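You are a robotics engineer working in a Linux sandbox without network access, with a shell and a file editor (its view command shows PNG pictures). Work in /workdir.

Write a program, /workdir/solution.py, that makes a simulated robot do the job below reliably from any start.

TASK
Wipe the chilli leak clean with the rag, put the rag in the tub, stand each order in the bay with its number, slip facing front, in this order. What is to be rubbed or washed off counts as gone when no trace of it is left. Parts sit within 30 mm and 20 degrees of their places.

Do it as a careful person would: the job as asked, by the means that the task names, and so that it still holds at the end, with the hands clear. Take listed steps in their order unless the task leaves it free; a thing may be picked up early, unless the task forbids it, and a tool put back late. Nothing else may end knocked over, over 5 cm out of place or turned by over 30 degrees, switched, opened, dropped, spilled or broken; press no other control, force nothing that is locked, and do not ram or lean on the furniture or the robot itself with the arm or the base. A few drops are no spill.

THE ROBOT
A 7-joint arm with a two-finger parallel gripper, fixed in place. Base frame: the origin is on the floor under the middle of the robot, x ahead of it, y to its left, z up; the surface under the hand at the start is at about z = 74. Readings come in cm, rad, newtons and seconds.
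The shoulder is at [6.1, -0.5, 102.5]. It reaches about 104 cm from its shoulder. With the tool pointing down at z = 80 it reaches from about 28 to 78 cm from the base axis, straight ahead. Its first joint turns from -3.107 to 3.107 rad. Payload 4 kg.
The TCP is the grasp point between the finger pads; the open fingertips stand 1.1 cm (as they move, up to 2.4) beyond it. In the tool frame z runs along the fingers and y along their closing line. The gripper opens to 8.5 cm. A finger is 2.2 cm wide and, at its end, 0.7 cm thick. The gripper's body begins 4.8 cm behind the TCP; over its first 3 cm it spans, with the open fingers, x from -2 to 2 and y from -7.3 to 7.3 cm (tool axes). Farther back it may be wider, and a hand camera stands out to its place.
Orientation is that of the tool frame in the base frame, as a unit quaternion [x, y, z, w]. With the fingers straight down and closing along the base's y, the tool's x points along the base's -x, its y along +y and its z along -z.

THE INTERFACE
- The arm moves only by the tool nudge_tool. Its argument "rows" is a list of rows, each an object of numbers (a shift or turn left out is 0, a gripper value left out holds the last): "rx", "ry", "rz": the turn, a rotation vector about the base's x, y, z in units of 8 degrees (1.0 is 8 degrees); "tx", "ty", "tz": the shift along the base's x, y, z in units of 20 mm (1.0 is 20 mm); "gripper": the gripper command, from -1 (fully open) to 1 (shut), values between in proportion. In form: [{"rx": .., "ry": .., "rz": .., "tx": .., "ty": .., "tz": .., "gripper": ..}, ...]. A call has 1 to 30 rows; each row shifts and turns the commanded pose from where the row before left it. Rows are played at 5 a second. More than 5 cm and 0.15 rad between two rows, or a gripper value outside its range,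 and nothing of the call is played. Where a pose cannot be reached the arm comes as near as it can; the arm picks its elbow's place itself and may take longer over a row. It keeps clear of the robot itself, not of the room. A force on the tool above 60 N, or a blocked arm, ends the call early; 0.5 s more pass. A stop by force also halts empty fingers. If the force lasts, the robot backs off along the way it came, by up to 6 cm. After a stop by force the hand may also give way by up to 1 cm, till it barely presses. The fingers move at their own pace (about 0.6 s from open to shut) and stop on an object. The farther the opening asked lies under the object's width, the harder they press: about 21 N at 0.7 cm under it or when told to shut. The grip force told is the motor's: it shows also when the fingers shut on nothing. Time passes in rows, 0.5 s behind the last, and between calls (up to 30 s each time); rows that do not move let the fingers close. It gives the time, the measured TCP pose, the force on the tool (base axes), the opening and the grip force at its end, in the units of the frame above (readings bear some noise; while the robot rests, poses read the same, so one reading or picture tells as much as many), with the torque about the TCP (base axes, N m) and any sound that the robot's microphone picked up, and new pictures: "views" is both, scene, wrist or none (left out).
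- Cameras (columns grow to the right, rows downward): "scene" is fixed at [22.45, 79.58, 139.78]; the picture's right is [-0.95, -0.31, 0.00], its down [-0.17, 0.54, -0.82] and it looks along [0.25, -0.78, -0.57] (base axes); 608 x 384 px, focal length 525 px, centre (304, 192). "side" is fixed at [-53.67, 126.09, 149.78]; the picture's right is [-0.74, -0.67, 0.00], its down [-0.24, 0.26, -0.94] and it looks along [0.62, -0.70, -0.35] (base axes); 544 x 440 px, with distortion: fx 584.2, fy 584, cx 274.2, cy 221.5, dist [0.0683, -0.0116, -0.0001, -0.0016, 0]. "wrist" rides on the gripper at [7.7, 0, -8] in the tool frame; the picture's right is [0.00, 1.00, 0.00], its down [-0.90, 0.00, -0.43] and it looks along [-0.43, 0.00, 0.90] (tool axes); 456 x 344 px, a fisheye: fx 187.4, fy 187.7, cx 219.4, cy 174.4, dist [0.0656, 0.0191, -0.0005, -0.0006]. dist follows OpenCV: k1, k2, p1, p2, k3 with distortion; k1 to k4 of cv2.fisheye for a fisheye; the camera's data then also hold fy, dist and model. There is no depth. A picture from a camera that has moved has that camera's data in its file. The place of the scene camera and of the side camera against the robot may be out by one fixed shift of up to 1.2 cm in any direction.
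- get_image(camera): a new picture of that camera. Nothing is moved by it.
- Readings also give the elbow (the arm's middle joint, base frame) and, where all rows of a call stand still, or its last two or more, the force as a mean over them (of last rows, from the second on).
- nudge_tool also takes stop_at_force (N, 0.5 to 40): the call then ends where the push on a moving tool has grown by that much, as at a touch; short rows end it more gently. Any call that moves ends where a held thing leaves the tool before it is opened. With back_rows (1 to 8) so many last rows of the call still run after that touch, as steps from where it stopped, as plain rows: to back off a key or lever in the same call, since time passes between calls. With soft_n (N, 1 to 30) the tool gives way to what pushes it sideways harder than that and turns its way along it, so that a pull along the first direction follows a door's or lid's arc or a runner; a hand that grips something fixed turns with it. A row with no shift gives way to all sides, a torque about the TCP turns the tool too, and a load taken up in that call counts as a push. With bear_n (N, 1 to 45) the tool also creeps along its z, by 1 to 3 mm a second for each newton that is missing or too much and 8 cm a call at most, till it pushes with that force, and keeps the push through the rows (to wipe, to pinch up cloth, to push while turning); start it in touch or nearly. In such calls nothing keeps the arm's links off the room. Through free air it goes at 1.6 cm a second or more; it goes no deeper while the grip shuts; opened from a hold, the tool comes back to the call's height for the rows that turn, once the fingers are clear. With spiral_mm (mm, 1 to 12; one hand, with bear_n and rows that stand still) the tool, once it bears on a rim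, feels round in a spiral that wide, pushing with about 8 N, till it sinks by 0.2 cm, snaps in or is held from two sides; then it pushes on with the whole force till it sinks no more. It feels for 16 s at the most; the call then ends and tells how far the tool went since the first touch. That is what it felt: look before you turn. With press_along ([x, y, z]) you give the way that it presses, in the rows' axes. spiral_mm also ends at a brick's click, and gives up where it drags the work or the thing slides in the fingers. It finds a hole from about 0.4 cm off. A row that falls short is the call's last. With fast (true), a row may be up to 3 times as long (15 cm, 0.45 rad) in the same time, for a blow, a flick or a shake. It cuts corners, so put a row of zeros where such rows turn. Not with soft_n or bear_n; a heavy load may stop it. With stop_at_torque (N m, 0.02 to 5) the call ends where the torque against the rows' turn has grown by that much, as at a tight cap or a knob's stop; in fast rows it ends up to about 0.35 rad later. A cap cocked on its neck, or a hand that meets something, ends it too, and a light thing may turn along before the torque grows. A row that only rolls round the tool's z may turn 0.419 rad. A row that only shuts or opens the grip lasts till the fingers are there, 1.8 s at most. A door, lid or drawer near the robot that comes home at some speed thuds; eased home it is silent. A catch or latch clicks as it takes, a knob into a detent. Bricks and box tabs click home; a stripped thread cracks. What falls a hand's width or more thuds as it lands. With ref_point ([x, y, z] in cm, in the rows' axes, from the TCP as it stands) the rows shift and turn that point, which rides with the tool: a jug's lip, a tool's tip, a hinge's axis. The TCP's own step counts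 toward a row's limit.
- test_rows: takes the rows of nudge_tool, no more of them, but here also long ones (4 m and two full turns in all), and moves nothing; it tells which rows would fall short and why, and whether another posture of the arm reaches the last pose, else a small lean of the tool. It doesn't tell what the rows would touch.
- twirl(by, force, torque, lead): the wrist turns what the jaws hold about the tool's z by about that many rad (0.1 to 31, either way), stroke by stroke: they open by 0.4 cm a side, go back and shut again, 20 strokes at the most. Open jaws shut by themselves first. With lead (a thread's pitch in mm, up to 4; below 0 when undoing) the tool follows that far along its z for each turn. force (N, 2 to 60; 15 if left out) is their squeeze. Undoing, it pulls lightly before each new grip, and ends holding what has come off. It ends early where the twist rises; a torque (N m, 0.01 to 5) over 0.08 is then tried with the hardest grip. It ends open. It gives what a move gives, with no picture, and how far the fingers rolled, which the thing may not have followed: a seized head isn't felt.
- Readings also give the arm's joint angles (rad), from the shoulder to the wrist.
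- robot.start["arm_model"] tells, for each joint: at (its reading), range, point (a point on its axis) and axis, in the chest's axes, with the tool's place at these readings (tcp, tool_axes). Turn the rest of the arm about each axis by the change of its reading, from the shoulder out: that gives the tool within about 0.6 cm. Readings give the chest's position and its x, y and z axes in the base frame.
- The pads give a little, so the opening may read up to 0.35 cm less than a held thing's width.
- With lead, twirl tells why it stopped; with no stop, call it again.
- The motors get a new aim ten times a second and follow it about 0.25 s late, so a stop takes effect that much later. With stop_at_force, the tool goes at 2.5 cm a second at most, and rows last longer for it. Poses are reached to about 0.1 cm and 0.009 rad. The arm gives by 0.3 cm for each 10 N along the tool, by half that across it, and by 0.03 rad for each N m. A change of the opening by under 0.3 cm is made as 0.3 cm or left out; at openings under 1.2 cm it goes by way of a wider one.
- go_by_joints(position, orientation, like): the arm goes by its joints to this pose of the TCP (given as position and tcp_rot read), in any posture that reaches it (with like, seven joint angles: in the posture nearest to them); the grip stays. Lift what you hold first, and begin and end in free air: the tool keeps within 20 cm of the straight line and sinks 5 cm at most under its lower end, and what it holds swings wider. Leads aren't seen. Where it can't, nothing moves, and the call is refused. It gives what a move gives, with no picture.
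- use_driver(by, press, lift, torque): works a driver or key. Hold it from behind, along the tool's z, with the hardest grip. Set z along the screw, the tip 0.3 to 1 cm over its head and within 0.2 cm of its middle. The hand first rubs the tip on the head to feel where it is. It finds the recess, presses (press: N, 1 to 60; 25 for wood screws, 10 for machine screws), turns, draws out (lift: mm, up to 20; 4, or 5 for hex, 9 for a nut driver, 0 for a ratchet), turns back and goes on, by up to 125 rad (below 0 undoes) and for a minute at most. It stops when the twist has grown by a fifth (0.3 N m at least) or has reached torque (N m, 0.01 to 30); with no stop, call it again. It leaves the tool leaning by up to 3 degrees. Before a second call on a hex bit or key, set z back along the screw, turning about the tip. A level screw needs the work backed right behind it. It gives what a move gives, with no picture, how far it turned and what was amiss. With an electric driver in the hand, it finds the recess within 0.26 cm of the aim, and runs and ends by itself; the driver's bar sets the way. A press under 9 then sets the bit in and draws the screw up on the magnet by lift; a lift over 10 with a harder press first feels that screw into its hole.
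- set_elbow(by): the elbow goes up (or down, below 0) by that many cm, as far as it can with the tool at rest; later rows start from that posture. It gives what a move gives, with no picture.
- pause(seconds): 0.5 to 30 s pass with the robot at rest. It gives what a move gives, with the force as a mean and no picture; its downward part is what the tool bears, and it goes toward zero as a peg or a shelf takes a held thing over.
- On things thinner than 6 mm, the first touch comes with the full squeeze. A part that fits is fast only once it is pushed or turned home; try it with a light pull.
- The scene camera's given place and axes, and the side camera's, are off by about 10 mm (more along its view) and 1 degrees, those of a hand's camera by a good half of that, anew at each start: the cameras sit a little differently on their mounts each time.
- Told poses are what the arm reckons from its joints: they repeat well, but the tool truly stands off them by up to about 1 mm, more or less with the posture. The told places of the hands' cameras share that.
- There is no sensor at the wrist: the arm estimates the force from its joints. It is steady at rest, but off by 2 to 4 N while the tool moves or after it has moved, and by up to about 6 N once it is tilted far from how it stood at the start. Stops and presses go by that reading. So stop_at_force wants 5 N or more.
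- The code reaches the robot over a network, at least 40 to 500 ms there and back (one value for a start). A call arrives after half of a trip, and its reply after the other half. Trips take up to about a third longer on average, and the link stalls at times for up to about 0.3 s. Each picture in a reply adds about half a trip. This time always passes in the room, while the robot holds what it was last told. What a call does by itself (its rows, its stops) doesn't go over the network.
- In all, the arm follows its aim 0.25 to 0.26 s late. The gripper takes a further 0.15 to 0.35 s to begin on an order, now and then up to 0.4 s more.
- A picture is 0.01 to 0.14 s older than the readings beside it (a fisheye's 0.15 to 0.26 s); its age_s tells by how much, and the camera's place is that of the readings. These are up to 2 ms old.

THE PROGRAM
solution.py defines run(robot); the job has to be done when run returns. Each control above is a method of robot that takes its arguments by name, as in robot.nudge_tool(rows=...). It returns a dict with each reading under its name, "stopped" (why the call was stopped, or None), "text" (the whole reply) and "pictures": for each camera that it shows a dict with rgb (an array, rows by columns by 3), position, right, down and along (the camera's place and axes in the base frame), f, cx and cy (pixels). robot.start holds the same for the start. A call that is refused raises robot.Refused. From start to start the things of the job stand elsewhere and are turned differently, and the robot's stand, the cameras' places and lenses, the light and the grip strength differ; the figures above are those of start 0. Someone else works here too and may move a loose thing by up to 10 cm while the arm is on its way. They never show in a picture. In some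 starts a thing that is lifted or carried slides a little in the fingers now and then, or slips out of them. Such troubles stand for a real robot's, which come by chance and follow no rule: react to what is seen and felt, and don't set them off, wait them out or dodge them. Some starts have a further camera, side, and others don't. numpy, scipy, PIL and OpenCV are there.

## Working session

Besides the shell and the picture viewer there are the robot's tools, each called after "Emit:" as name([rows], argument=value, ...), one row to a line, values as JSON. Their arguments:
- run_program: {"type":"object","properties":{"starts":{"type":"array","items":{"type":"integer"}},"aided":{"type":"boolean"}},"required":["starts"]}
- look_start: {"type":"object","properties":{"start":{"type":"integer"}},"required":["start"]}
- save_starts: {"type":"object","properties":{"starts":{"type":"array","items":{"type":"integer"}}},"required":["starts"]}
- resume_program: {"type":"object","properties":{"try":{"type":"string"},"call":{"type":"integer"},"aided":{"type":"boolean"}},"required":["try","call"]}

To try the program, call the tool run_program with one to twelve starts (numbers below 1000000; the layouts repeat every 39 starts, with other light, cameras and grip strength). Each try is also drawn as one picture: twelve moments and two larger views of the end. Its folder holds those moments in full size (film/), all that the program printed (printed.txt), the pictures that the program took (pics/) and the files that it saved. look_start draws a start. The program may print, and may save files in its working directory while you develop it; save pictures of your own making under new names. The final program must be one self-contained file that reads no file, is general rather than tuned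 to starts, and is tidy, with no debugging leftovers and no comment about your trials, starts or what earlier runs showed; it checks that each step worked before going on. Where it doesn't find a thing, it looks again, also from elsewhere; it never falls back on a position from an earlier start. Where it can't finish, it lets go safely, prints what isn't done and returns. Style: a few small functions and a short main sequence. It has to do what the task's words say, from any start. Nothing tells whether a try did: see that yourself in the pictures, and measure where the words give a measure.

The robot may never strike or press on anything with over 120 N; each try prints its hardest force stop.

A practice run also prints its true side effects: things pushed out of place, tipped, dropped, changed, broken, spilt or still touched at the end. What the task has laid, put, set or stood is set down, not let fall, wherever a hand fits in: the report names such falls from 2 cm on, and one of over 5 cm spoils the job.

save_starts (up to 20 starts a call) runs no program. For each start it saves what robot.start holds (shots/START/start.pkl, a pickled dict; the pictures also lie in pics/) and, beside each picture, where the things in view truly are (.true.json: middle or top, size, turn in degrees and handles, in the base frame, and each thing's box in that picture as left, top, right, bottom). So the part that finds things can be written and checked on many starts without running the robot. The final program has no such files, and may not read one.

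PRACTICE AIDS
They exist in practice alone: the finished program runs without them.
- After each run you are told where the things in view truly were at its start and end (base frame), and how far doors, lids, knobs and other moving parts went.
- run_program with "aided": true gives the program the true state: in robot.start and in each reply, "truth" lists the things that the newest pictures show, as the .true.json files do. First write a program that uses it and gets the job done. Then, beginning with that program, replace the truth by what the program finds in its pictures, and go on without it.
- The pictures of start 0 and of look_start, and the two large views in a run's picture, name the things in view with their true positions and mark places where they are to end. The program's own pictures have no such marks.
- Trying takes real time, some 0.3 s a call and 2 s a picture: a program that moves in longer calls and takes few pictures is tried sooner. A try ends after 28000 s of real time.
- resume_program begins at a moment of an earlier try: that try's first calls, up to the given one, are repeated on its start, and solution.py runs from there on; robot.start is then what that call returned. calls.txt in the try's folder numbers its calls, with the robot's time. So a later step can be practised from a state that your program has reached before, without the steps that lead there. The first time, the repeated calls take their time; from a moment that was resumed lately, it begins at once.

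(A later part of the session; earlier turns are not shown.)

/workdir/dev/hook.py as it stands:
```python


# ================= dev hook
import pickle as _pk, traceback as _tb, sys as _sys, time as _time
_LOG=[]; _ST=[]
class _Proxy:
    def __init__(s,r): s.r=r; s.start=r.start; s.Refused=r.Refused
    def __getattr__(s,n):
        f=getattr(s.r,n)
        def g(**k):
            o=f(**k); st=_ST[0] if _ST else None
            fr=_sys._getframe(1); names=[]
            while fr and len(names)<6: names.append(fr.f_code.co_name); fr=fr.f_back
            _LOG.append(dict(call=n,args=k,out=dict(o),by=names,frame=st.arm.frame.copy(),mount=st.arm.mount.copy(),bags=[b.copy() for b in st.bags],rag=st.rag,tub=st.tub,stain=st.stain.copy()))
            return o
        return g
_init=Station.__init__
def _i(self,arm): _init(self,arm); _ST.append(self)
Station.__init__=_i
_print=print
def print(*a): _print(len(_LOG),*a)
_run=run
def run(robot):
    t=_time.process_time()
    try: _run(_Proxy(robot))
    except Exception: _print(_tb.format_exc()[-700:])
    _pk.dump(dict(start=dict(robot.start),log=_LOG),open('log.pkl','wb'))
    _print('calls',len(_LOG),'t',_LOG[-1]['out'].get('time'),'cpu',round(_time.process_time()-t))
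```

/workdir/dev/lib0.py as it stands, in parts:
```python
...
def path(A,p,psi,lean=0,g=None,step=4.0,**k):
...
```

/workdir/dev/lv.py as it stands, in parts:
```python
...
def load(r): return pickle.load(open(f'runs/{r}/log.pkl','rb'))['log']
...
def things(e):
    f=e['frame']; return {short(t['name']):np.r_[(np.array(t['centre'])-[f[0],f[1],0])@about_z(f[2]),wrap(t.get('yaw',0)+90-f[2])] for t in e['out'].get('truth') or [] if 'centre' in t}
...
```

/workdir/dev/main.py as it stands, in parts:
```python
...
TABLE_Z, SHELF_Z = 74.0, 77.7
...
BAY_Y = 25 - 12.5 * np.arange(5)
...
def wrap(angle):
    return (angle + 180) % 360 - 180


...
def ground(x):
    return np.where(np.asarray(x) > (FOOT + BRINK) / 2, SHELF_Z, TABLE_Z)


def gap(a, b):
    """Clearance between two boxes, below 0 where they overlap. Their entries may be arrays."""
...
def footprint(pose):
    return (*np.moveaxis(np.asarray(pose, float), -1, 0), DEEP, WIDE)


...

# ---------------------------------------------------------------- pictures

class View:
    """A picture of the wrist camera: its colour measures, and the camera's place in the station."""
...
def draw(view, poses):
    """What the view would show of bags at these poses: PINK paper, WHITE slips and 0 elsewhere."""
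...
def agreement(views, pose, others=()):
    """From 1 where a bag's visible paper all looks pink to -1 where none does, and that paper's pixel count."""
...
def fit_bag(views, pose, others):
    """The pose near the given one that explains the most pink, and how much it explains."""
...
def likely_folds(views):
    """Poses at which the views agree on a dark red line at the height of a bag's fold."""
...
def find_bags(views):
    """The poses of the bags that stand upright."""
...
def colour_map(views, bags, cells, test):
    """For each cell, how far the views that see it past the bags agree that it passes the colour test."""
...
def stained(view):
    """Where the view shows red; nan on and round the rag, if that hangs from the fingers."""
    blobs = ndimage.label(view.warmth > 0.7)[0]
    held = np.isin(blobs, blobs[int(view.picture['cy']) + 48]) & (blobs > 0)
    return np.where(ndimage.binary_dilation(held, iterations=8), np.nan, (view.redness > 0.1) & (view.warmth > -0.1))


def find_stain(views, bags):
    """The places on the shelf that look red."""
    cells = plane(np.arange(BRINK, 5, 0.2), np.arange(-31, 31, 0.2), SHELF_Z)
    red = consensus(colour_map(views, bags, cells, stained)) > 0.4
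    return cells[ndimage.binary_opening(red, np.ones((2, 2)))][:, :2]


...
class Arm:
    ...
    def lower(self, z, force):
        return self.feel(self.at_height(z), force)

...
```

Emit:
run_program(starts=[0,3,5], aided=true)

```text
start 0: the program ran to its end; ended at 424 s after 212 calls; force stops 0; side effects: none; picture: runs/010_start0/film.png
truly, at the start (base frame, cm): rag middle [42.0, 32.1, 75.2], its own corners [[37.5, 38.6, 74.3], [37.0, 37.5, 74.9], [34.8, 37.0, 74.3], [36.2, 38.1, 75.8]], 31% lying open; chilli leak middle [59.4, 11.2, 77.8], turned -90.0 degrees; tub top [41.8, -11.5, 74.4], turned -90.0 degrees; order eleven bag middle [60.9, -4.4, 86.8], turned -86.0 degrees; order twelve bag middle [59.5, -16.6, 86.8], turned -27.0 degrees; order thirteen bag middle [61.8, 32.5, 86.8], turned -89.0 degrees; order fourteen bag middle [59.5, 7.6, 86.8], turned -169.0 degrees; order fifteen bag middle [60.4, 18.1, 86.8], turned -87.0 degrees; tub middle [41.8, -11.5, 75.8], turned -90.0 degrees
truly, at the end (base frame, cm): rag middle [41.7, -11.7, 77.2], its own corners [[42.7, -17.8, 74.7], [43.4, -17.2, 76.0], [44.2, -17.5, 74.7], [45.2, -17.8, 77.0]], 17% lying open; chilli leak middle [59.4, 11.2, 77.8], turned -90.0 degrees; tub top [41.8, -11.5, 74.4], turned -90.0 degrees; order eleven bag middle [61.2, 35.0, 86.8], turned -90.0 degrees; order twelve bag middle [61.1, 23.6, 86.8], turned -89.0 degrees; order thirteen bag middle [61.2, 9.8, 86.8], turned -90.0 degrees; order fourteen bag middle [61.1, -2.4, 86.8], turned -90.0 degrees; order fifteen bag middle [61.2, -15.1, 86.8], turned -90.0 degrees; tub middle [41.8, -11.5, 75.8], turned -90.0 degrees
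83 Looking again: order 13 is not where it was
calls 212 t None cpu 10

start 3: the program ran to its end; ended at 1375 s after 596 calls; force stops 0; side effects: none; picture: runs/010_start3/film.png
truly, at the start (base frame, cm): rag middle [52.0, 22.1, 75.2], its own corners [[47.5, 28.6, 74.3], [47.0, 27.5, 74.9], [44.8, 27.0, 74.3], [46.2, 28.1, 75.8]], 31% lying open; chilli leak middle [69.4, 1.2, 77.8], turned -90.0 degrees; tub top [51.8, -21.5, 74.4], turned -90.0 degrees; order eleven bag middle [68.9, -13.2, 86.8], turned 154.0 degrees; order twelve bag middle [71.0, -25.0, 86.8], turned -95.0 degrees; order thirteen bag middle [71.0, 25.9, 86.8], turned 101.0 degrees; order fourteen bag middle [70.2, -1.1, 86.8], turned 58.0 degrees; order fifteen bag middle [71.0, 12.5, 86.8], turned -85.0 degrees
truly, at the end (base frame, cm): rag middle [72.9, 6.3, 79.3], its own corners [[69.9, -0.9, 78.0], [70.4, 12.2, 78.4], [79.6, 12.5, 78.2], [76.5, -1.0, 74.3]], 37% lying open; chilli leak middle [69.4, 1.2, 77.8], turned -90.0 degrees; tub top [51.8, -21.5, 74.4], turned -90.0 degrees; order eleven bag middle [46.2, 8.0, 83.1], turned -90.0 degrees; order twelve bag middle [71.0, -25.0, 86.8], turned -95.0 degrees; order thirteen bag middle [71.0, 25.9, 86.8], turned 101.0 degrees; order fourteen bag middle [46.1, -3.1, 83.1], turned -90.0 degrees; order fifteen bag middle [54.4, 2.0, 83.1], turned -92.0 degrees
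63 Looking again: order 15 has shifted
101 Looking again: order 13 is not where it was
145 Looking again: order 13 is not where it was
189 Looking again: order 13 is not where it was
233 Looking again: order 13 is not where it was
269 Looking again: the rag slipped
308 Looking again: order 13 is not where it was
351 Looking again: order 13 is not where it was
394 Looking again: order 13 is not where it was
439 Looking again: order 13 is not where it was
483 Looking again: order 13 is not where it was
526 Looking again: order 13 is not where it was
551 Looking again: only 4 bags were seen standing
589 Looking again: order 13 is not where it was
596 Not done: wiping the leak, putting the rag in the tub, standing the orders in their bays
calls 596 t 1375.2 cpu 37

start 5: the program ran to its end; ended at 531 s after 340 calls; force stops 0; side effects: none; picture: runs/010_start5/film.png
truly, at the start (base frame, cm): rag middle [37.0, 27.1, 75.2], its own corners [[32.5, 33.6, 74.3], [32.0, 32.5, 74.9], [29.8, 32.0, 74.3], [31.2, 33.1, 75.8]], 31% lying open; chilli leak middle [54.4, 6.2, 77.8], turned -90.0 degrees; tub top [36.8, -16.5, 74.4], turned -90.0 degrees; order eleven bag middle [56.9, -8.9, 86.8], turned -89.0 degrees; order twelve bag middle [54.6, -21.8, 86.8], turned 38.0 degrees; order thirteen bag middle [56.5, 28.8, 86.8], turned -78.0 degrees; order fourteen bag middle [55.1, 4.0, 86.8], turned -83.0 degrees; order fifteen bag middle [55.4, 16.8, 86.8], turned -81.0 degrees; tub middle [36.8, -16.5, 75.8], turned -90.0 degrees
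truly, at the end (base frame, cm): rag middle [37.4, 27.3, 76.4], its own corners [[38.2, 33.3, 74.3], [35.8, 33.0, 74.3], [32.5, 32.6, 74.3], [33.5, 33.1, 75.2]], 22% lying open; chilli leak middle [54.4, 6.2, 77.8], turned -90.0 degrees; tub top [36.8, -16.5, 74.4], turned -90.0 degrees; order eleven bag middle [31.0, 13.5, 83.1], turned -90.0 degrees; order twelve bag middle [54.6, -21.8, 86.8], turned 38.0 degrees; order thirteen bag middle [56.5, 28.8, 86.8], turned -78.0 degrees; order fourteen bag middle [31.4, 2.9, 83.1], turned -90.0 degrees; order fifteen bag middle [39.2, 1.9, 83.1], turned -90.0 degrees; tub middle [36.8, -16.5, 75.8], turned -90.0 degrees
83 Looking again: order 13 is not where it was
110 Looking again: only 4 bags were seen standing
129 Looking again: only 4 bags were seen standing
148 Looking again: only 4 bags were seen standing
167 Looking again: only 4 bags were seen standing
186 Looking again: only 4 bags were seen standing
205 Looking again: only 4 bags were seen standing
224 Looking again: only 4 bags were seen standing
243 Looking again: only 4 bags were seen standing
262 Looking again: only 4 bags were seen standing
281 Looking again: only 4 bags were seen standing
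300 Looking again: only 4 bags were seen standing
319 Looking again: only 4 bags were seen standing
338 Looking again: only 4 bags were seen standing
340 Not done: wiping the leak, putting the rag in the tub, standing the orders in their bays
calls 340 t 530.6 cpu 26
```

```bash
cd /workdir; python3 dev/lv.py 010_start3 49 66 | cut -c1-190; echo; python3 dev/lv.py 010_start3 256 274 | cut -c1-190; cat > dev/sv.py <<'E'
# show logged pictures with the model's overlay: sv.py RUN i j k...
import sys; sys.path.insert(0,'dev')
from lv import *
from PIL import Image
L=load(sys.argv[1]); ims=[]
for i in map(int,sys.argv[2:]):
    e=L[i]; p=e['out']['pictures']['wrist']; v=View(p,e['frame'],e['mount']); im=p['rgb'].copy()
    d=draw(v,e['bags']); im[cv2.Canny(d*100,10,20)>0]=(0,255,0); cv2.putText(im,str(i),(4,16),0,.6,(255,255,0),1); ims.append(im)
while len(ims)%3: ims.append(ims[0]*0)
Image.fromarray(np.vstack([np.hstack(ims[k:k+3]) for k in range(0,len(ims),3)])).save('/tmp/o.png')
E
python3 dev/sv.py 010_start5 93 95 97 99 101 103 105 107 82
```

```text
50 move<travel<look_from<look_for_sta 5 [ -2.  -18.1 104.   89.8  -1. ] q -0.3 0.9 -0.2 0.4 0.1 1.8 1.8 w 5.09 F [-1  2  0]  
52 grip<carry_bag<park_bag<make_room 2 [ -2.  -18.1 104.   89.8  -1. ] q -0.3 0.9 -0.2 0.4 0.1 1.8 1.8 w 5.09 F [-1  2  0]  
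53 move<travel<carry_bag<park_bag 10 [ -0.1  12.7 101.   96.8   0. ] q 0.2 1.0 -0.2 0.4 0.1 1.7 1.5 w 5.09 F [-1  1  0]  
55 feel<carry_bag<park_bag<make_room 16 [-0.1 12.7 93.3 96.8  0.1] q 0.1 1.0 -0.2 0.6 0.1 1.5 1.4 w 5.09 F [-1  1  0]  
56 grip<carry_bag<park_bag<make_room 2 [-0.1 12.7 93.3 96.8  0.2] q 0.1 1.0 -0.2 0.6 0.1 1.5 1.4 w 0.72 F [-2  1  0]   15[-0.1 12.4 86.8  7. ]
57 move<carry_bag<park_bag<make_room 3 [-0.  12.7 94.3 97.3  0.1] q 0.1 1.0 -0.2 0.6 0.1 1.6 1.5 w 0.72 F [-2  1 -3]   15[-0.1 12.4 87.8  7. ]
58 move<carry_bag<park_bag<make_room 16 [-16.9  -3.6  90.8  90.    0.3] q -0.2 0.6 -0.2 1.6 0.1 1.0 1.5 w 0.46 F [0 4 2]   15[-16.7   2.1  83.1  -2. ]
59 feel<lower<carry_bag<park_bag 4 [-17.   -3.6  90.7  89.8   0.2] q -0.2 0.6 -0.2 1.6 0.1 1.0 1.5 w 0.46 F [-1  3 -1] in row 3: the force on the tool chang 
60 grip<carry_bag<park_bag<make_room 2 [-17.   -3.6  90.8  89.8   0.2] q -0.2 0.6 -0.2 1.6 0.1 1.0 1.5 w 5.17 F [-1  2  0]  
61 move<carry_bag<park_bag<make_room 7 [-17.   -3.5 101.   89.9  -0.3] q -0.2 0.5 -0.2 1.4 0.1 1.3 1.6 w 5.17 F [-1  2 -1]  
63 grip<let_go<<module> 2 [-17.   -3.5 101.   89.9  -0.3] q -0.2 0.5 -0.2 1.4 0.1 1.3 1.6 w 5.17 F [-1  2 -1]  
64 rise<let_go<<module> 2 [-17.   -3.5 104.1  89.9  -0.3] q -0.2 0.4 -0.2 1.3 0.1 1.4 1.6 w 5.17 F [0 2 0]  
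65 rise<unwind<look_over<survey 2 [-17.   -3.5 107.9  89.9  -0.3] q -0.2 0.4 -0.2 1.2 0.1 1.5 1.6 w 5.17 F [ 0  2 -1]  
66 unwind<look_over<survey<<module> 0 [-14.    0.  112.   89.9   0.2] q 0.1 0.5 0.1 1.0 -0.1 1.7 1.6 w 5.17 F [-1  1 -1]  

256 move<travel<look_from<look_over<su 7 [ -8.  -26.  104.    0.    0.2] q -0.4 0.8 0.2 0.6 -0.2 1.7 0.5 w 5.13 F [-1  3 -1]  
258 grip<take_rag<wipe_leak 2 [ -8.  -26.  104.   -0.    0.2] q -0.4 0.8 0.2 0.6 -0.2 1.7 0.5 w 8.51 F [-1  2 -1]  
259 move<travel<take_rag<wipe_leak 14 [-17.7  21.  104.   72.7  -0.4] q 0.4 0.5 -0.1 1.2 0.0 1.4 0.8 w 8.51 F [-1  1 -1]  
261 move<take_rag<wipe_leak 6 [-17.7  21.   82.9  72.7  -0.3] q 0.4 0.7 -0.1 1.5 0.1 0.9 0.8 w 8.51 F [0 2 0]  
262 feel<lower<take_rag<wipe_leak 18 [-17.6  21.   75.6  72.7  -0.1] q 0.4 0.9 -0.1 1.6 0.1 0.7 0.8 w 8.55 F [-2  1  1] in row 17: the force on the tool chan  rag[-18.4  21.2  76.3  90. ]
263 take_rag<wipe_leak<<module> 14 [-17.2  21.   76.7  72.4   0.3] q 0.4 0.8 -0.1 1.6 0.1 0.7 0.8 w 1.75 F [ 2  2 13]   rag[-17.5  20.8  76.9  90. ]
264 move<take_rag<wipe_leak 8 [-17.7  21.   81.8  72.6  -0.1] q 0.4 0.7 -0.1 1.5 0.1 0.9 0.8 w 1.75 F [-2  2 -2]   rag[-18.   20.8  81.9  90. ]
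265 move<take_rag<wipe_leak 9 [-17.7  20.9 104.   72.6  -0.1] q 0.4 0.5 -0.1 1.2 0.1 1.4 0.8 w 1.75 F [-2  2 -1]   rag[-18.   20.7 104.2  90. ]
266 move<travel<rub<wipe_leak 27 [ -1.6   1.  104.  -90.   -0.1] q 0.1 0.9 0.5 0.5 -0.4 1.8 -1.5 w 1.71 F [-1  3 -2]   rag[ -1.7   1.3 104.2  90. ]
267 move<rub<wipe_leak 7 [ -1.6   1.   86.7 -89.4  -0.4] q 0.2 1.0 0.5 1.0 -0.4 1.3 -1.4 w 1.71 F [-2  3 -1]   rag[-1.7  1.3 86.8 90. ]
268 feel<lower<rub<wipe_leak 13 [ -1.6   1.1  80.5 -89.7  -0.3] q 0.2 1.0 0.4 1.0 -0.4 1.2 -1.3 w 1.71 F [-2  2  4]   rag[-1.6  1.4 80.7 90. ]
269 feel<lower<let_go 8 [ -1.4   1.1  80.5 -89.8  -0.2] q 0.2 1.0 0.4 1.0 -0.4 1.2 -1.4 w 1.71 F [-1  2  1] in row 3: the force on the tool chang 
270 grip<let_go<<module> 2 [ -1.6   1.   80.4 -89.8  -0.2] q 0.2 1.0 0.4 1.0 -0.4 1.2 -1.3 w 5.13 F [-1  2 -1]  
271 rise<let_go<<module> 8 [ -1.6   1.  104.  -89.8  -0.3] q 0.1 0.9 0.5 0.5 -0.4 1.8 -1.5 w 5.13 F [-2  1 -1]  
272 rise<unwind<look_over<survey 2 [ -1.6   1.1 108.  -89.9  -0.5] q 0.1 0.9 0.5 0.4 -0.4 1.8 -1.5 w 5.13 F [-2  2 -2]  
273 unwind<look_over<survey<<module> 0 [-14.   -0.  112.  -85.1   0.1] q 0.1 0.5 0.3 1.0 -0.1 1.7 -1.4 w 5.13 F [-2  2 -1]  Traceback (most recent call last):
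  File "/workdir/dev/sv.py", line 7, in <module>
    e=L[i]; p=e['out']['pictures']['wrist']; v=View(p,e['frame'],e['mount']); im=p['rgb'].copy()
              ~~~~~~~~~~~~~~~~~~~~^^^^^^^^^
KeyError: 'wrist'
```

View /workdir/runs/010_start0/film.png

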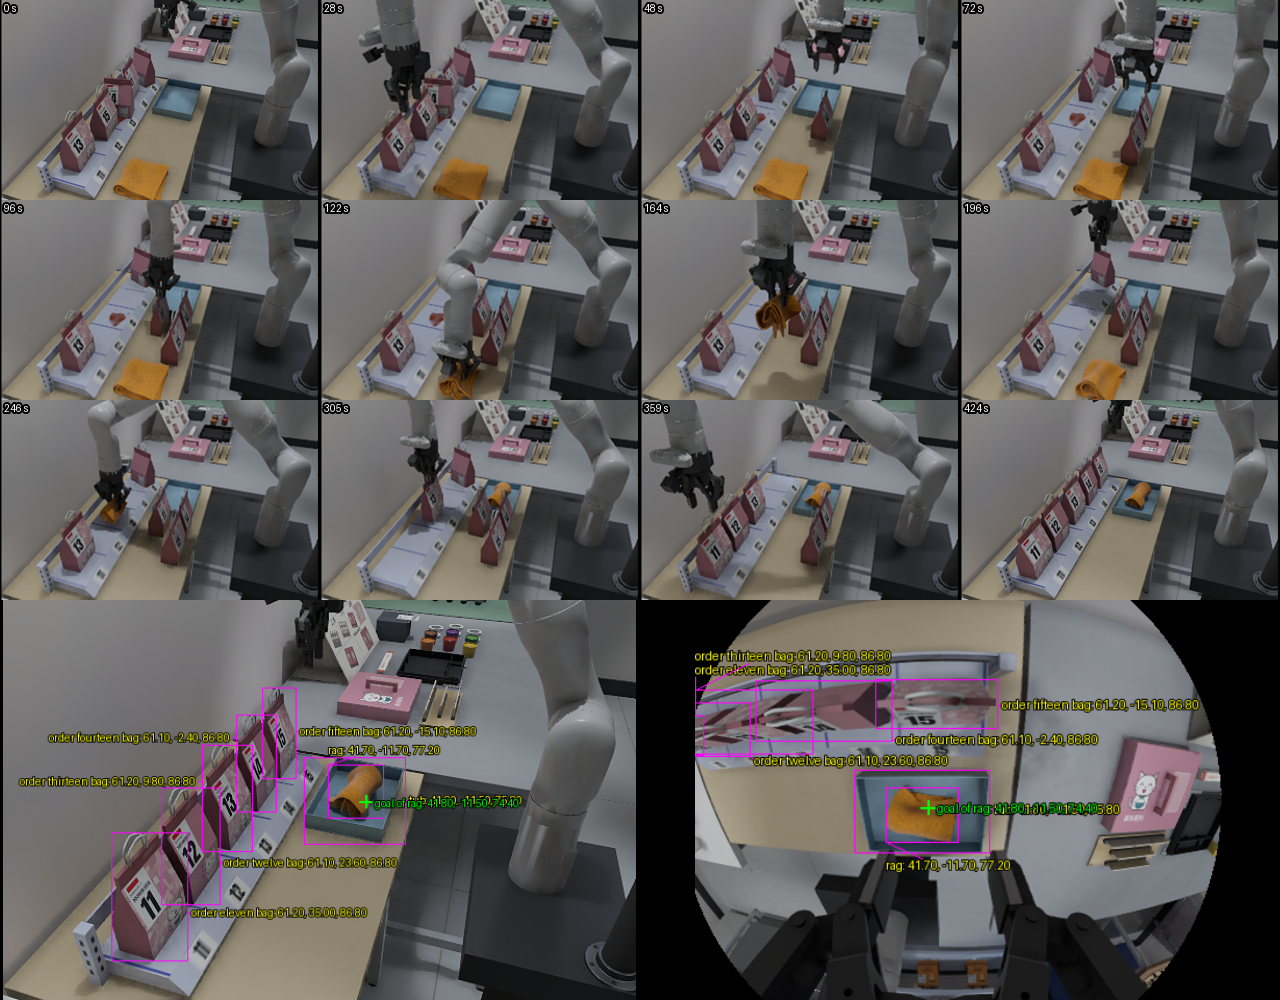

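```bash
cd /workdir; cat > dev/surv.py <<'E'
# extract surveys from logs
import sys; sys.path.insert(0,'dev')
from lv import *
def surveys(run):
    L=load(run); out=[]; cur=[]
    for i,e in enumerate(L):
        if 'look_over' in e['by']:
            if e['call']=='get_image': cur.append(i)
            if len(cur)==8: out.append(cur); cur=[]
        else: cur=[]
    return L,out
def views_of(L,idx):
    k=min(idx[-1]+1,len(L)-1); return [View(L[i]['out']['pictures']['wrist'],L[k]['frame'],L[k]['mount']) for i in idx]
def true_bags(L,idx):
    k=min(idx[-1]+1,len(L)-1); T={}
    for i in idx: T.update(things(dict(L[i],frame=L[k]['frame'])))
    return {n:v for n,v in T.items()}
if __name__=='__main__':
    L,S=surveys(sys.argv[1]); idx=S[int(sys.argv[2])]; V=views_of(L,idx); print(idx,true_bags(L,idx))
    for p in likely_folds(V): print(p,round(agreement(V,p)[0],2),end=' | ')
    print(); print(find_bags(V))
E
python3 dev/surv.py 010_start5 1; python3 dev/sv.py 010_start5 $(python3 -c "
import sys; sys.path.insert(0,'dev')
from surv import *
print(*surveys('010_start5')[1][1])") 82
```

```text
[93, 95, 97, 99, 103, 105, 107, 109] {'rag': array([-18.7,  22.1,  76.4,  90. ]), 'leak': array([-1.7,  1. , 77.8,  0. ]), '11': array([-25.1,   8.3,  83.1,   0. ]), '12': array([ -1.5, -27. ,  86.8, 128. ]), '13': array([ 0.4, 23.6, 86.8, 12. ]), '14': array([-24.7,  -2.3,  83.1,   0. ]), '15': array([-16.9,  -3.3,  83.1,   0. ]), 'tub': array([-19.3, -21.7,  75.8,   0. ])}
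[ -1.5 -26.5 132. ] 0.8 | [ -1.5 -26.5 -48. ] 0.7 | [-24.   -1.5   0. ] 0.75 | [ -24.    -1.5 -180. ] 0.73 | [-24.5   2.5   6. ] 0.75 | [ -24.5    2.5 -174. ] 0.77 | [-16.5  -3.    0. ] 0.68 | [ -16.5   -3.  -180. ] 0.62 | [-24.5   8.5   0. ] 0.68 | [ -24.5    8.5 -180. ] 0.64 | [ -2.  -22.5  66. ] 0.13 | [  -2.   -22.5 -114. ] -0.04 | [-24.5  -5.5 174. ] 0.52 | [-24.5  -5.5  -6. ] 0.43 | [ 0.5 24.  12. ] 0.67 | [   0.5   24.  -168. ] 0.43 | [-17.   1.  12.] 0.36 | [ -17.    1. -168.] 0.19 | [ -4.5 -29.5 144. ] 0.29 | [ -4.5 -29.5 -36. ] 0.03 | 
[array([ -1.2, -26.8, 128.6]), array([-25.1,   3.6,   4.6]), array([-17.2,  -3.1,   4. ]), array([ 0.5, 23.9, 13.6])]
```

View /tmp/o.png

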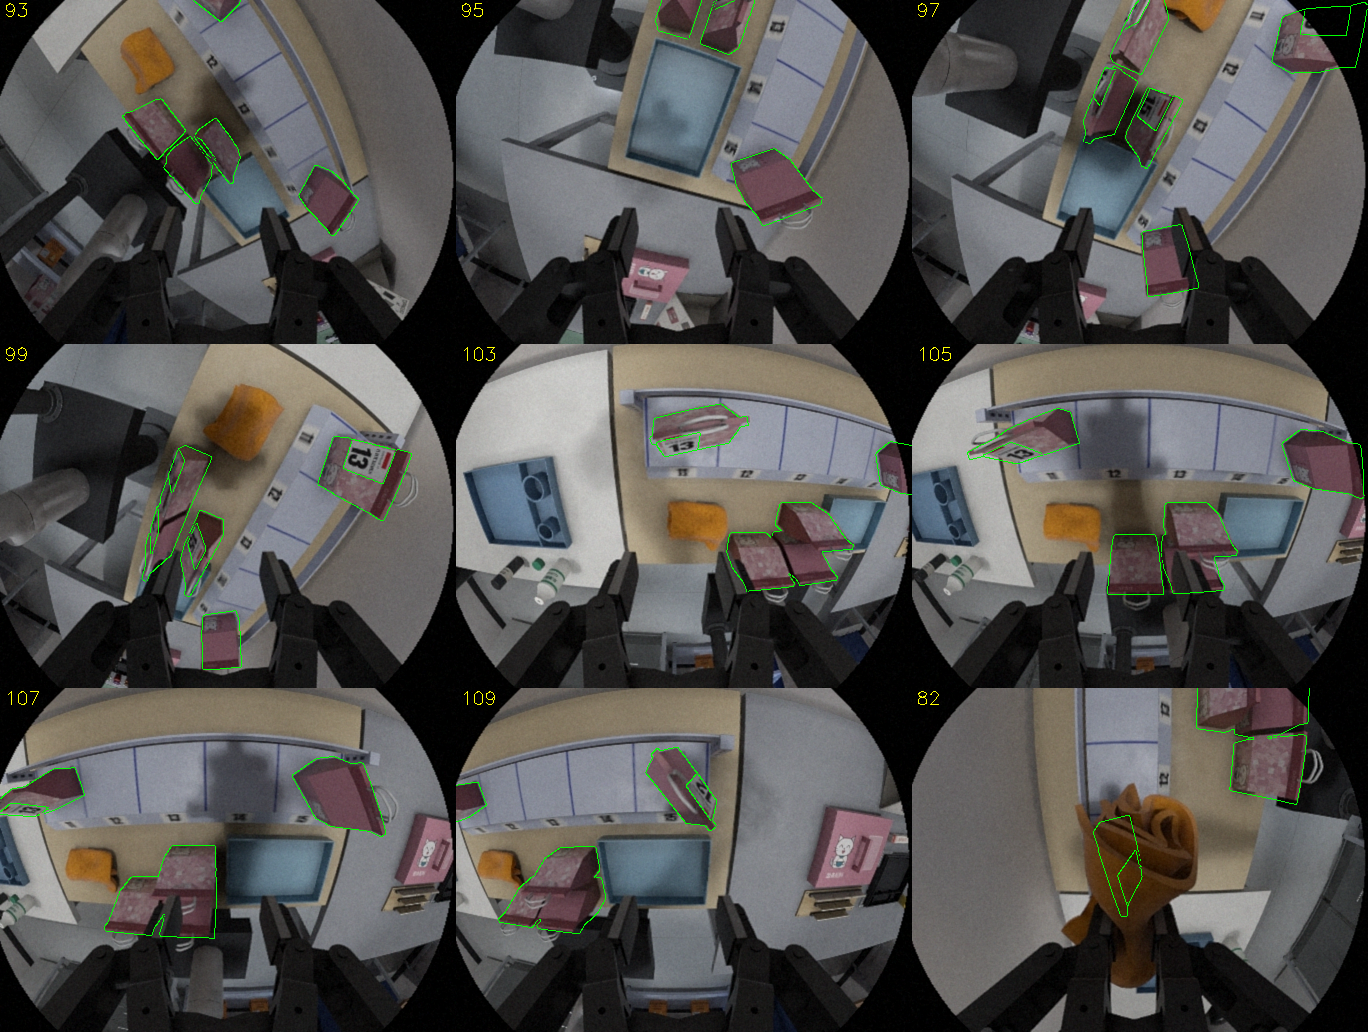

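```bash
cd /workdir; for r in 010_start3 010_start0 010_start5; do python3 dev/lv.py $r 0 600 | grep -E "feel<lower<(take_rag|rub|lay_rag)|^[0-9]+ take_rag" | sed -E 's/ q [-0-9. ]+ w / w /; s/in row.*chan.?//' | cut -c1-130 | head -24; echo; done
```

```text
86 feel<lower<take_rag<wipe_leak 18 [-19.   21.1  76.6  90.    0.1] w 8.59 F [-1  1  3] 
87 take_rag<wipe_leak<<module> 14 [-18.7  21.1  77.6  89.9   0.5] w 2.01 F [ 0  2 12]   rag[-18.8  22.1  75.8  90. ]
92 feel<lower<rub<wipe_leak 14 [ -1.5   0.9  82.8 -90.4   0. ] w 1.67 F [-1  1  1]  rag[-1.4 -0.  80.4 90. ]
103 feel<lower<lay_rag<let_go 17 [-18.9  21.   78.1  90.2   0.2] w 1.6 F [-1  1  3]  rag[-19.1  21.9  75.9  90. ]
130 feel<lower<take_rag<wipe_leak 18 [-18.3  21.8  76.3  84.8  -0.2] w 8.51 F [-2  2  3]  rag[-19.2  22.   75.4  90. ]
131 take_rag<wipe_leak<<module> 14 [-18.1  22.   77.5  84.8   0.3] w 1.75 F [-2  2 12]   rag[-18.4  22.1  75.9  90. ]
136 feel<lower<rub<wipe_leak 13 [ -1.5   0.9  82.8 -90.1  -0.2] w 1.63 F [-1  2  1]  rag[-1.3  1.  80.8 90. ]
147 feel<lower<lay_rag<let_go 17 [-18.1  21.9  78.1  84.9   0.3] w 1.6 F [0 1 2]  rag[-18.6  22.   76.2  90. ]
174 feel<lower<take_rag<wipe_leak 18 [-18.1  21.9  76.3  73.4   0.2] w 8.55 F [0 2 2] 
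175 take_rag<wipe_leak<<module> 14 [-17.8  22.   77.4  73.4   0.7] w 1.86 F [ 2  3 11]   rag[-18.4  21.9  76.   90. ]
180 feel<lower<rub<wipe_leak 13 [ -1.6   1.   81.6 -90.5  -0.2] w 1.67 F [-1  1  2]  rag[-1.   1.3 80.1 90. ]
191 feel<lower<lay_rag<let_go 18 [-18.   21.8  77.8  73.6   0.1] w 1.63 F [-1  1  1]  rag[-18.6  21.8  76.3  90. ]
218 feel<lower<take_rag<wipe_leak 18 [-18.5  21.8  76.2  67.9  -0. ] w 8.51 F [-1  2  2] 
219 take_rag<wipe_leak<<module> 14 [-18.5  21.8  77.2  68.1   0.4] w 1.86 F [-4  1 12]   rag[-19.   21.5  76.1  90. ]
224 feel<lower<rub<wipe_leak 13 [ -1.5   1.1  81.8 -90.1   0.3] w 1.75 F [-2  1  1]  rag[-1.4  1.8 80.5 90. ]
235 feel<lower<lay_rag<let_go 17 [-18.4  21.6  78.1  68.1   0.2] w 1.63 F [-2  2  1]  rag[-18.8  21.2  76.7  90. ]
262 feel<lower<take_rag<wipe_leak 18 [-17.6  21.   75.6  72.7  -0.1] w 8.55 F [-2  1  1]  rag[-18.4  21.2  76.3  90. ]
263 take_rag<wipe_leak<<module> 14 [-17.2  21.   76.7  72.4   0.3] w 1.75 F [ 2  2 13]   rag[-17.5  20.8  76.9  90. ]
268 feel<lower<rub<wipe_leak 13 [ -1.6   1.1  80.5 -89.7  -0.3] w 1.71 F [-2  2  4]   rag[-1.6  1.4 80.7 90. ]
293 feel<lower<take_rag<wipe_leak 18 [-0.5  2.  81.7 89.9  0.2] w 8.51 F [-2  3  1] 
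294 take_rag<wipe_leak<<module> 14 [-0.5  2.1 81.  90.   0. ] w 2.17 F [-5  2 12]   rag[-0.5  1.7 80.1 90. ]
299 feel<lower<rub<wipe_leak 14 [ -1.5   0.7  81.5 -90.4   0.2] w 1.82 F [-2  3  0]  rag[-1.6  1.1 80.5 90. ]
310 feel<lower<lay_rag<let_go 17 [-0.4  2.  81.5 90.  -0.2] w 1.79 F [-1  2  0]  rag[-0.3  1.3 80.5 90. ]
336 feel<lower<take_rag<wipe_leak 19 [ 1.1  0.9 85.6 90.  -0.2] w 8.51 F [0 2 0]  

68 feel<lower<take_rag<wipe_leak 18 [-18.7  21.4  76.7  90.2   0.2] w 8.6 F [-4 -1  2] 
69 take_rag<wipe_leak<<module> 14 [-18.6  21.5  77.7  90.2   0. ] w 2.29 F [-4  0 13]   rag[-18.9  22.2  75.7  90.2]
74 feel<lower<rub<wipe_leak 13 [ -1.6   1.7  82.1 -90.2   0.3] w 1.8 F [-2  2  4]  rag[-1.3  0.9 79.8 90.2]
85 feel<lower<lay_rag<let_go 17 [-18.9  21.4  78.4  89.9  -0.1] w 1.76 F [-3 -1  4]  rag[-19.2  22.3  76.   90.2]
112 feel<lower<take_rag<wipe_leak 19 [-18.6  22.   76.   90.2   0.2] w 8.56 F [-3  0  4]  rag[-18.7  22.3  75.7  90. ]
113 take_rag<wipe_leak<<module> 14 [-18.5  22.1  77.2  90.4   0.6] w 2.24 F [ 0 -2 12]  
118 feel<lower<rub<wipe_leak 13 [ -1.7   1.7  81.7 -89.8   0. ] w 2.05 F [-2  2  2]  rag[-1.5  1.8 80.3 90. ]
129 feel<lower<rub<wipe_leak 13 [ -1.6   1.6  81.5 -90.    0.1] w 2.05 F [-3  0  3]  rag[-1.4  1.6 80.2 90. ]
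136 feel<lower<lay_rag<stow_rag 17 [-19.3 -21.6  78.1 -90.1  -0.2] w 2.05 F [-4  0  2]  rag[-19.  -21.7  76.9  90. ]

68 feel<lower<take_rag<wipe_leak 18 [-18.7  21.6  76.6  89.8   0.1] w 8.61 F [ 0 -1  4] 
69 take_rag<wipe_leak<<module> 14 [-18.5  21.7  77.6  89.7   0.6] w 2.49 F [ 3 -2 12]   rag[-18.5  22.1  75.8  90. ]
74 feel<lower<rub<wipe_leak 14 [ -1.8   1.8  82.7 -90.2  -0.1] w 1.84 F [ 2 -1  4]  rag[-1.7  1.4 80.4 90. ]
85 feel<lower<lay_rag<let_go 17 [-18.8  21.6  78.9  90.    0.1] w 1.77 F [2 0 3]  rag[-18.7  22.1  76.6  90. ]
```

```bash
cd /workdir; cat > dev/ed.py <<'E'
class Ed:
    def __init__(s,p='/workdir/dev/main.py'): s.p=p; s.s=open(p).read()
    def rep(s,a,b,new):
        assert s.s.count(a)==1,(a,s.s.count(a))
        i=s.s.index(a); j=s.s.index(b,i+1) if b else len(s.s); s.s=s.s[:i]+new+s.s[j:]
    def sub(s,a,new):
        assert s.s.count(a)==1,(a,s.s.count(a)); s.s=s.s.replace(a,new)
    def save(s):
        open(s.p,'w').write(s.s); open('/workdir/solution.py','w').write(s.s+open('/workdir/dev/hook.py').read())
E
cat > /tmp/e.py <<'E'
import sys; sys.path.insert(0,'dev')
from ed import Ed
e=Ed()
e.sub("def __init__(self, picture, frame, mount):","def __init__(self, picture, frame, mount, rag_held=False):")
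e.sub("""# the fingers show below
""","""# the fingers show below
        if rag_held:
            blobs = ndimage.label(ndimage.binary_dilation(self.warmth > 0.7, iterations=8))[0]
            self.known &= (blobs == 0) | ~np.isin(blobs, blobs[int(picture['cy']) + 48])
""")
e.rep("def stained(","def find_stain(","")
e.sub("colour_map(views, bags, cells, stained))","colour_map(views, bags, cells, lambda view: (view.redness > 0.1) & (view.warmth > -0.1)))")
e.sub("['pictures']['wrist'], self.frame, self.mount)","['pictures']['wrist'], self.frame, self.mount, self.holding)")
e.sub("    for _ in range(2 * len(BAY_Y)):\n        k, i, j","    for _ in range(3 * len(BAY_Y)):\n        k, i, j")
e.sub("        poses += [np.array([*cells[i, j, :2], yaws[k] - turn]) for turn in (0, 180)]\n",
"        facings = [np.array([*cells[i, j, :2], yaws[k] - turn]) for turn in (0, 180)]\n        poses.append(max(facings, key=lambda pose: agreement(views, pose)[0]))\n")
e.rep("def find_bags(","    return [bag for i, bag",'''def find_bags(views, known):
    """The poses of the bags that stand upright. Where bags were last seen is tried along with the rest."""
    options = likely_folds(views) + known
    scores = np.array([agreement(views, pose)[0] for pose in options])
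    clash = np.array([gap(footprint(pose), footprint(options)) < -1.5 for pose in options])
    sets = np.array(list(itertools.combinations(range(len(options)), len(BAY_Y))))
    bags = [options[k] for k in sets[np.argmax(scores[sets].sum(1) - clash[sets[:, None], sets[..., None]].sum((1, 2)))]]
    for turns, i in itertools.product(([0], [0, 180]), range(len(bags))):
        fits = [fit_bag(views, bags[i] + [0, 0, turn], bags[:i] + bags[i + 1:]) for turn in turns]
        bags[i] = max(fits, key=lambda fit: fit[1])[0]
''')
e.sub("bags = find_bags(views)","bags = find_bags(views, self.bags)")
e.sub("""    if not arm.lower(SHELF_Z + 2.5, force=6) or not arm.holding:
""","""    arm.lower(SHELF_Z + 2.2, force=6)
    if not arm.holding:
""")
e.sub("""    if not arm.lower(ground(box[0]) + 2.5, force=5) or not arm.holding:
""","""    arm.lower(ground(box[0]) + 2.5, force=5)
    if not arm.holding:
""")
e.save()
E
python3 /tmp/e.py; cat > dev/t10.py <<'E'
# test find_bags on all logged surveys of given runs
import sys; sys.path.insert(0,'dev')
from surv import *
import time
for run in sys.argv[1:]:
    L,S=surveys(run)
    for idx in S[:4]+S[4:][-1:]:
        V=views_of(L,idx); T=true_bags(L,idx); t=time.time(); B=find_bags(V,[]); r=[]
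        for n in ('11','12','13','14','15'):
            if n not in T or not B: continue
            k=min(range(len(B)),key=lambda k:np.hypot(*(B[k][:2]-T[n][:2]))); b=B[k]
            r.append('%.1f/%.0f/%.2f'%(np.hypot(*(b[:2]-T[n][:2])),wrap(b[2]-T[n][3]),agreement(V,b,B[:k]+B[k+1:])[0]))
        print(run,idx[0],len(B),*r,round(time.time()-t,1))
E
python3 dev/t10.py 010_start0 010_start3 010_start5
```

```text
010_start0 4 5 0.5/1/0.72 0.7/1/0.83 0.4/1/0.68 0.5/1/0.88 0.5/1/0.70 1.8
010_start0 93 5 0.3/2/0.83 0.4/1/0.86 0.3/2/0.71 0.3/2/0.82 0.3/0/0.76 1.7
010_start0 197 5 0.3/1/0.65 0.3/1/0.80 0.3/0/0.66 0.3/2/0.79 0.3/1/0.66 1.8
010_start3 4 5 0.3/0/0.80 0.3/1/0.82 0.4/0/0.72 0.3/1/0.85 0.3/2/0.73 1.6
010_start3 67 5 0.4/1/0.78 0.2/1/0.80 0.4/0/0.72 0.2/-0/0.84 0.2/1/0.83 1.7
010_start3 111 5 0.3/1/0.79 0.3/1/0.83 0.4/0/0.73 0.2/0/0.84 0.2/2/0.83 1.6
010_start3 155 5 0.3/0/0.78 0.3/2/0.83 0.4/0/0.72 0.3/0/0.84 0.3/2/0.83 1.7
010_start3 555 5 0.4/1/0.79 0.3/1/0.82 0.5/0/0.70 0.2/0/0.84 0.3/1/0.85 1.7
010_start5 4 5 0.3/2/0.72 0.4/0/0.84 0.3/2/0.69 0.2/2/0.79 0.3/2/0.72 1.7
010_start5 93 5 0.3/-0/0.79 0.3/1/0.85 0.3/2/0.68 0.4/2/0.83 0.4/3/0.80 1.6
010_start5 114 5 0.3/1/0.79 0.3/0/0.85 0.3/2/0.68 0.4/2/0.85 0.4/4/0.81 1.6
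010_start5 133 5 0.3/1/0.79 0.3/0/0.86 0.3/1/0.69 0.4/1/0.84 0.3/3/0.81 1.6
010_start5 323 5 0.3/0/0.78 0.3/-0/0.86 0.3/2/0.68 0.5/3/0.85 0.4/4/0.80 1.7
```

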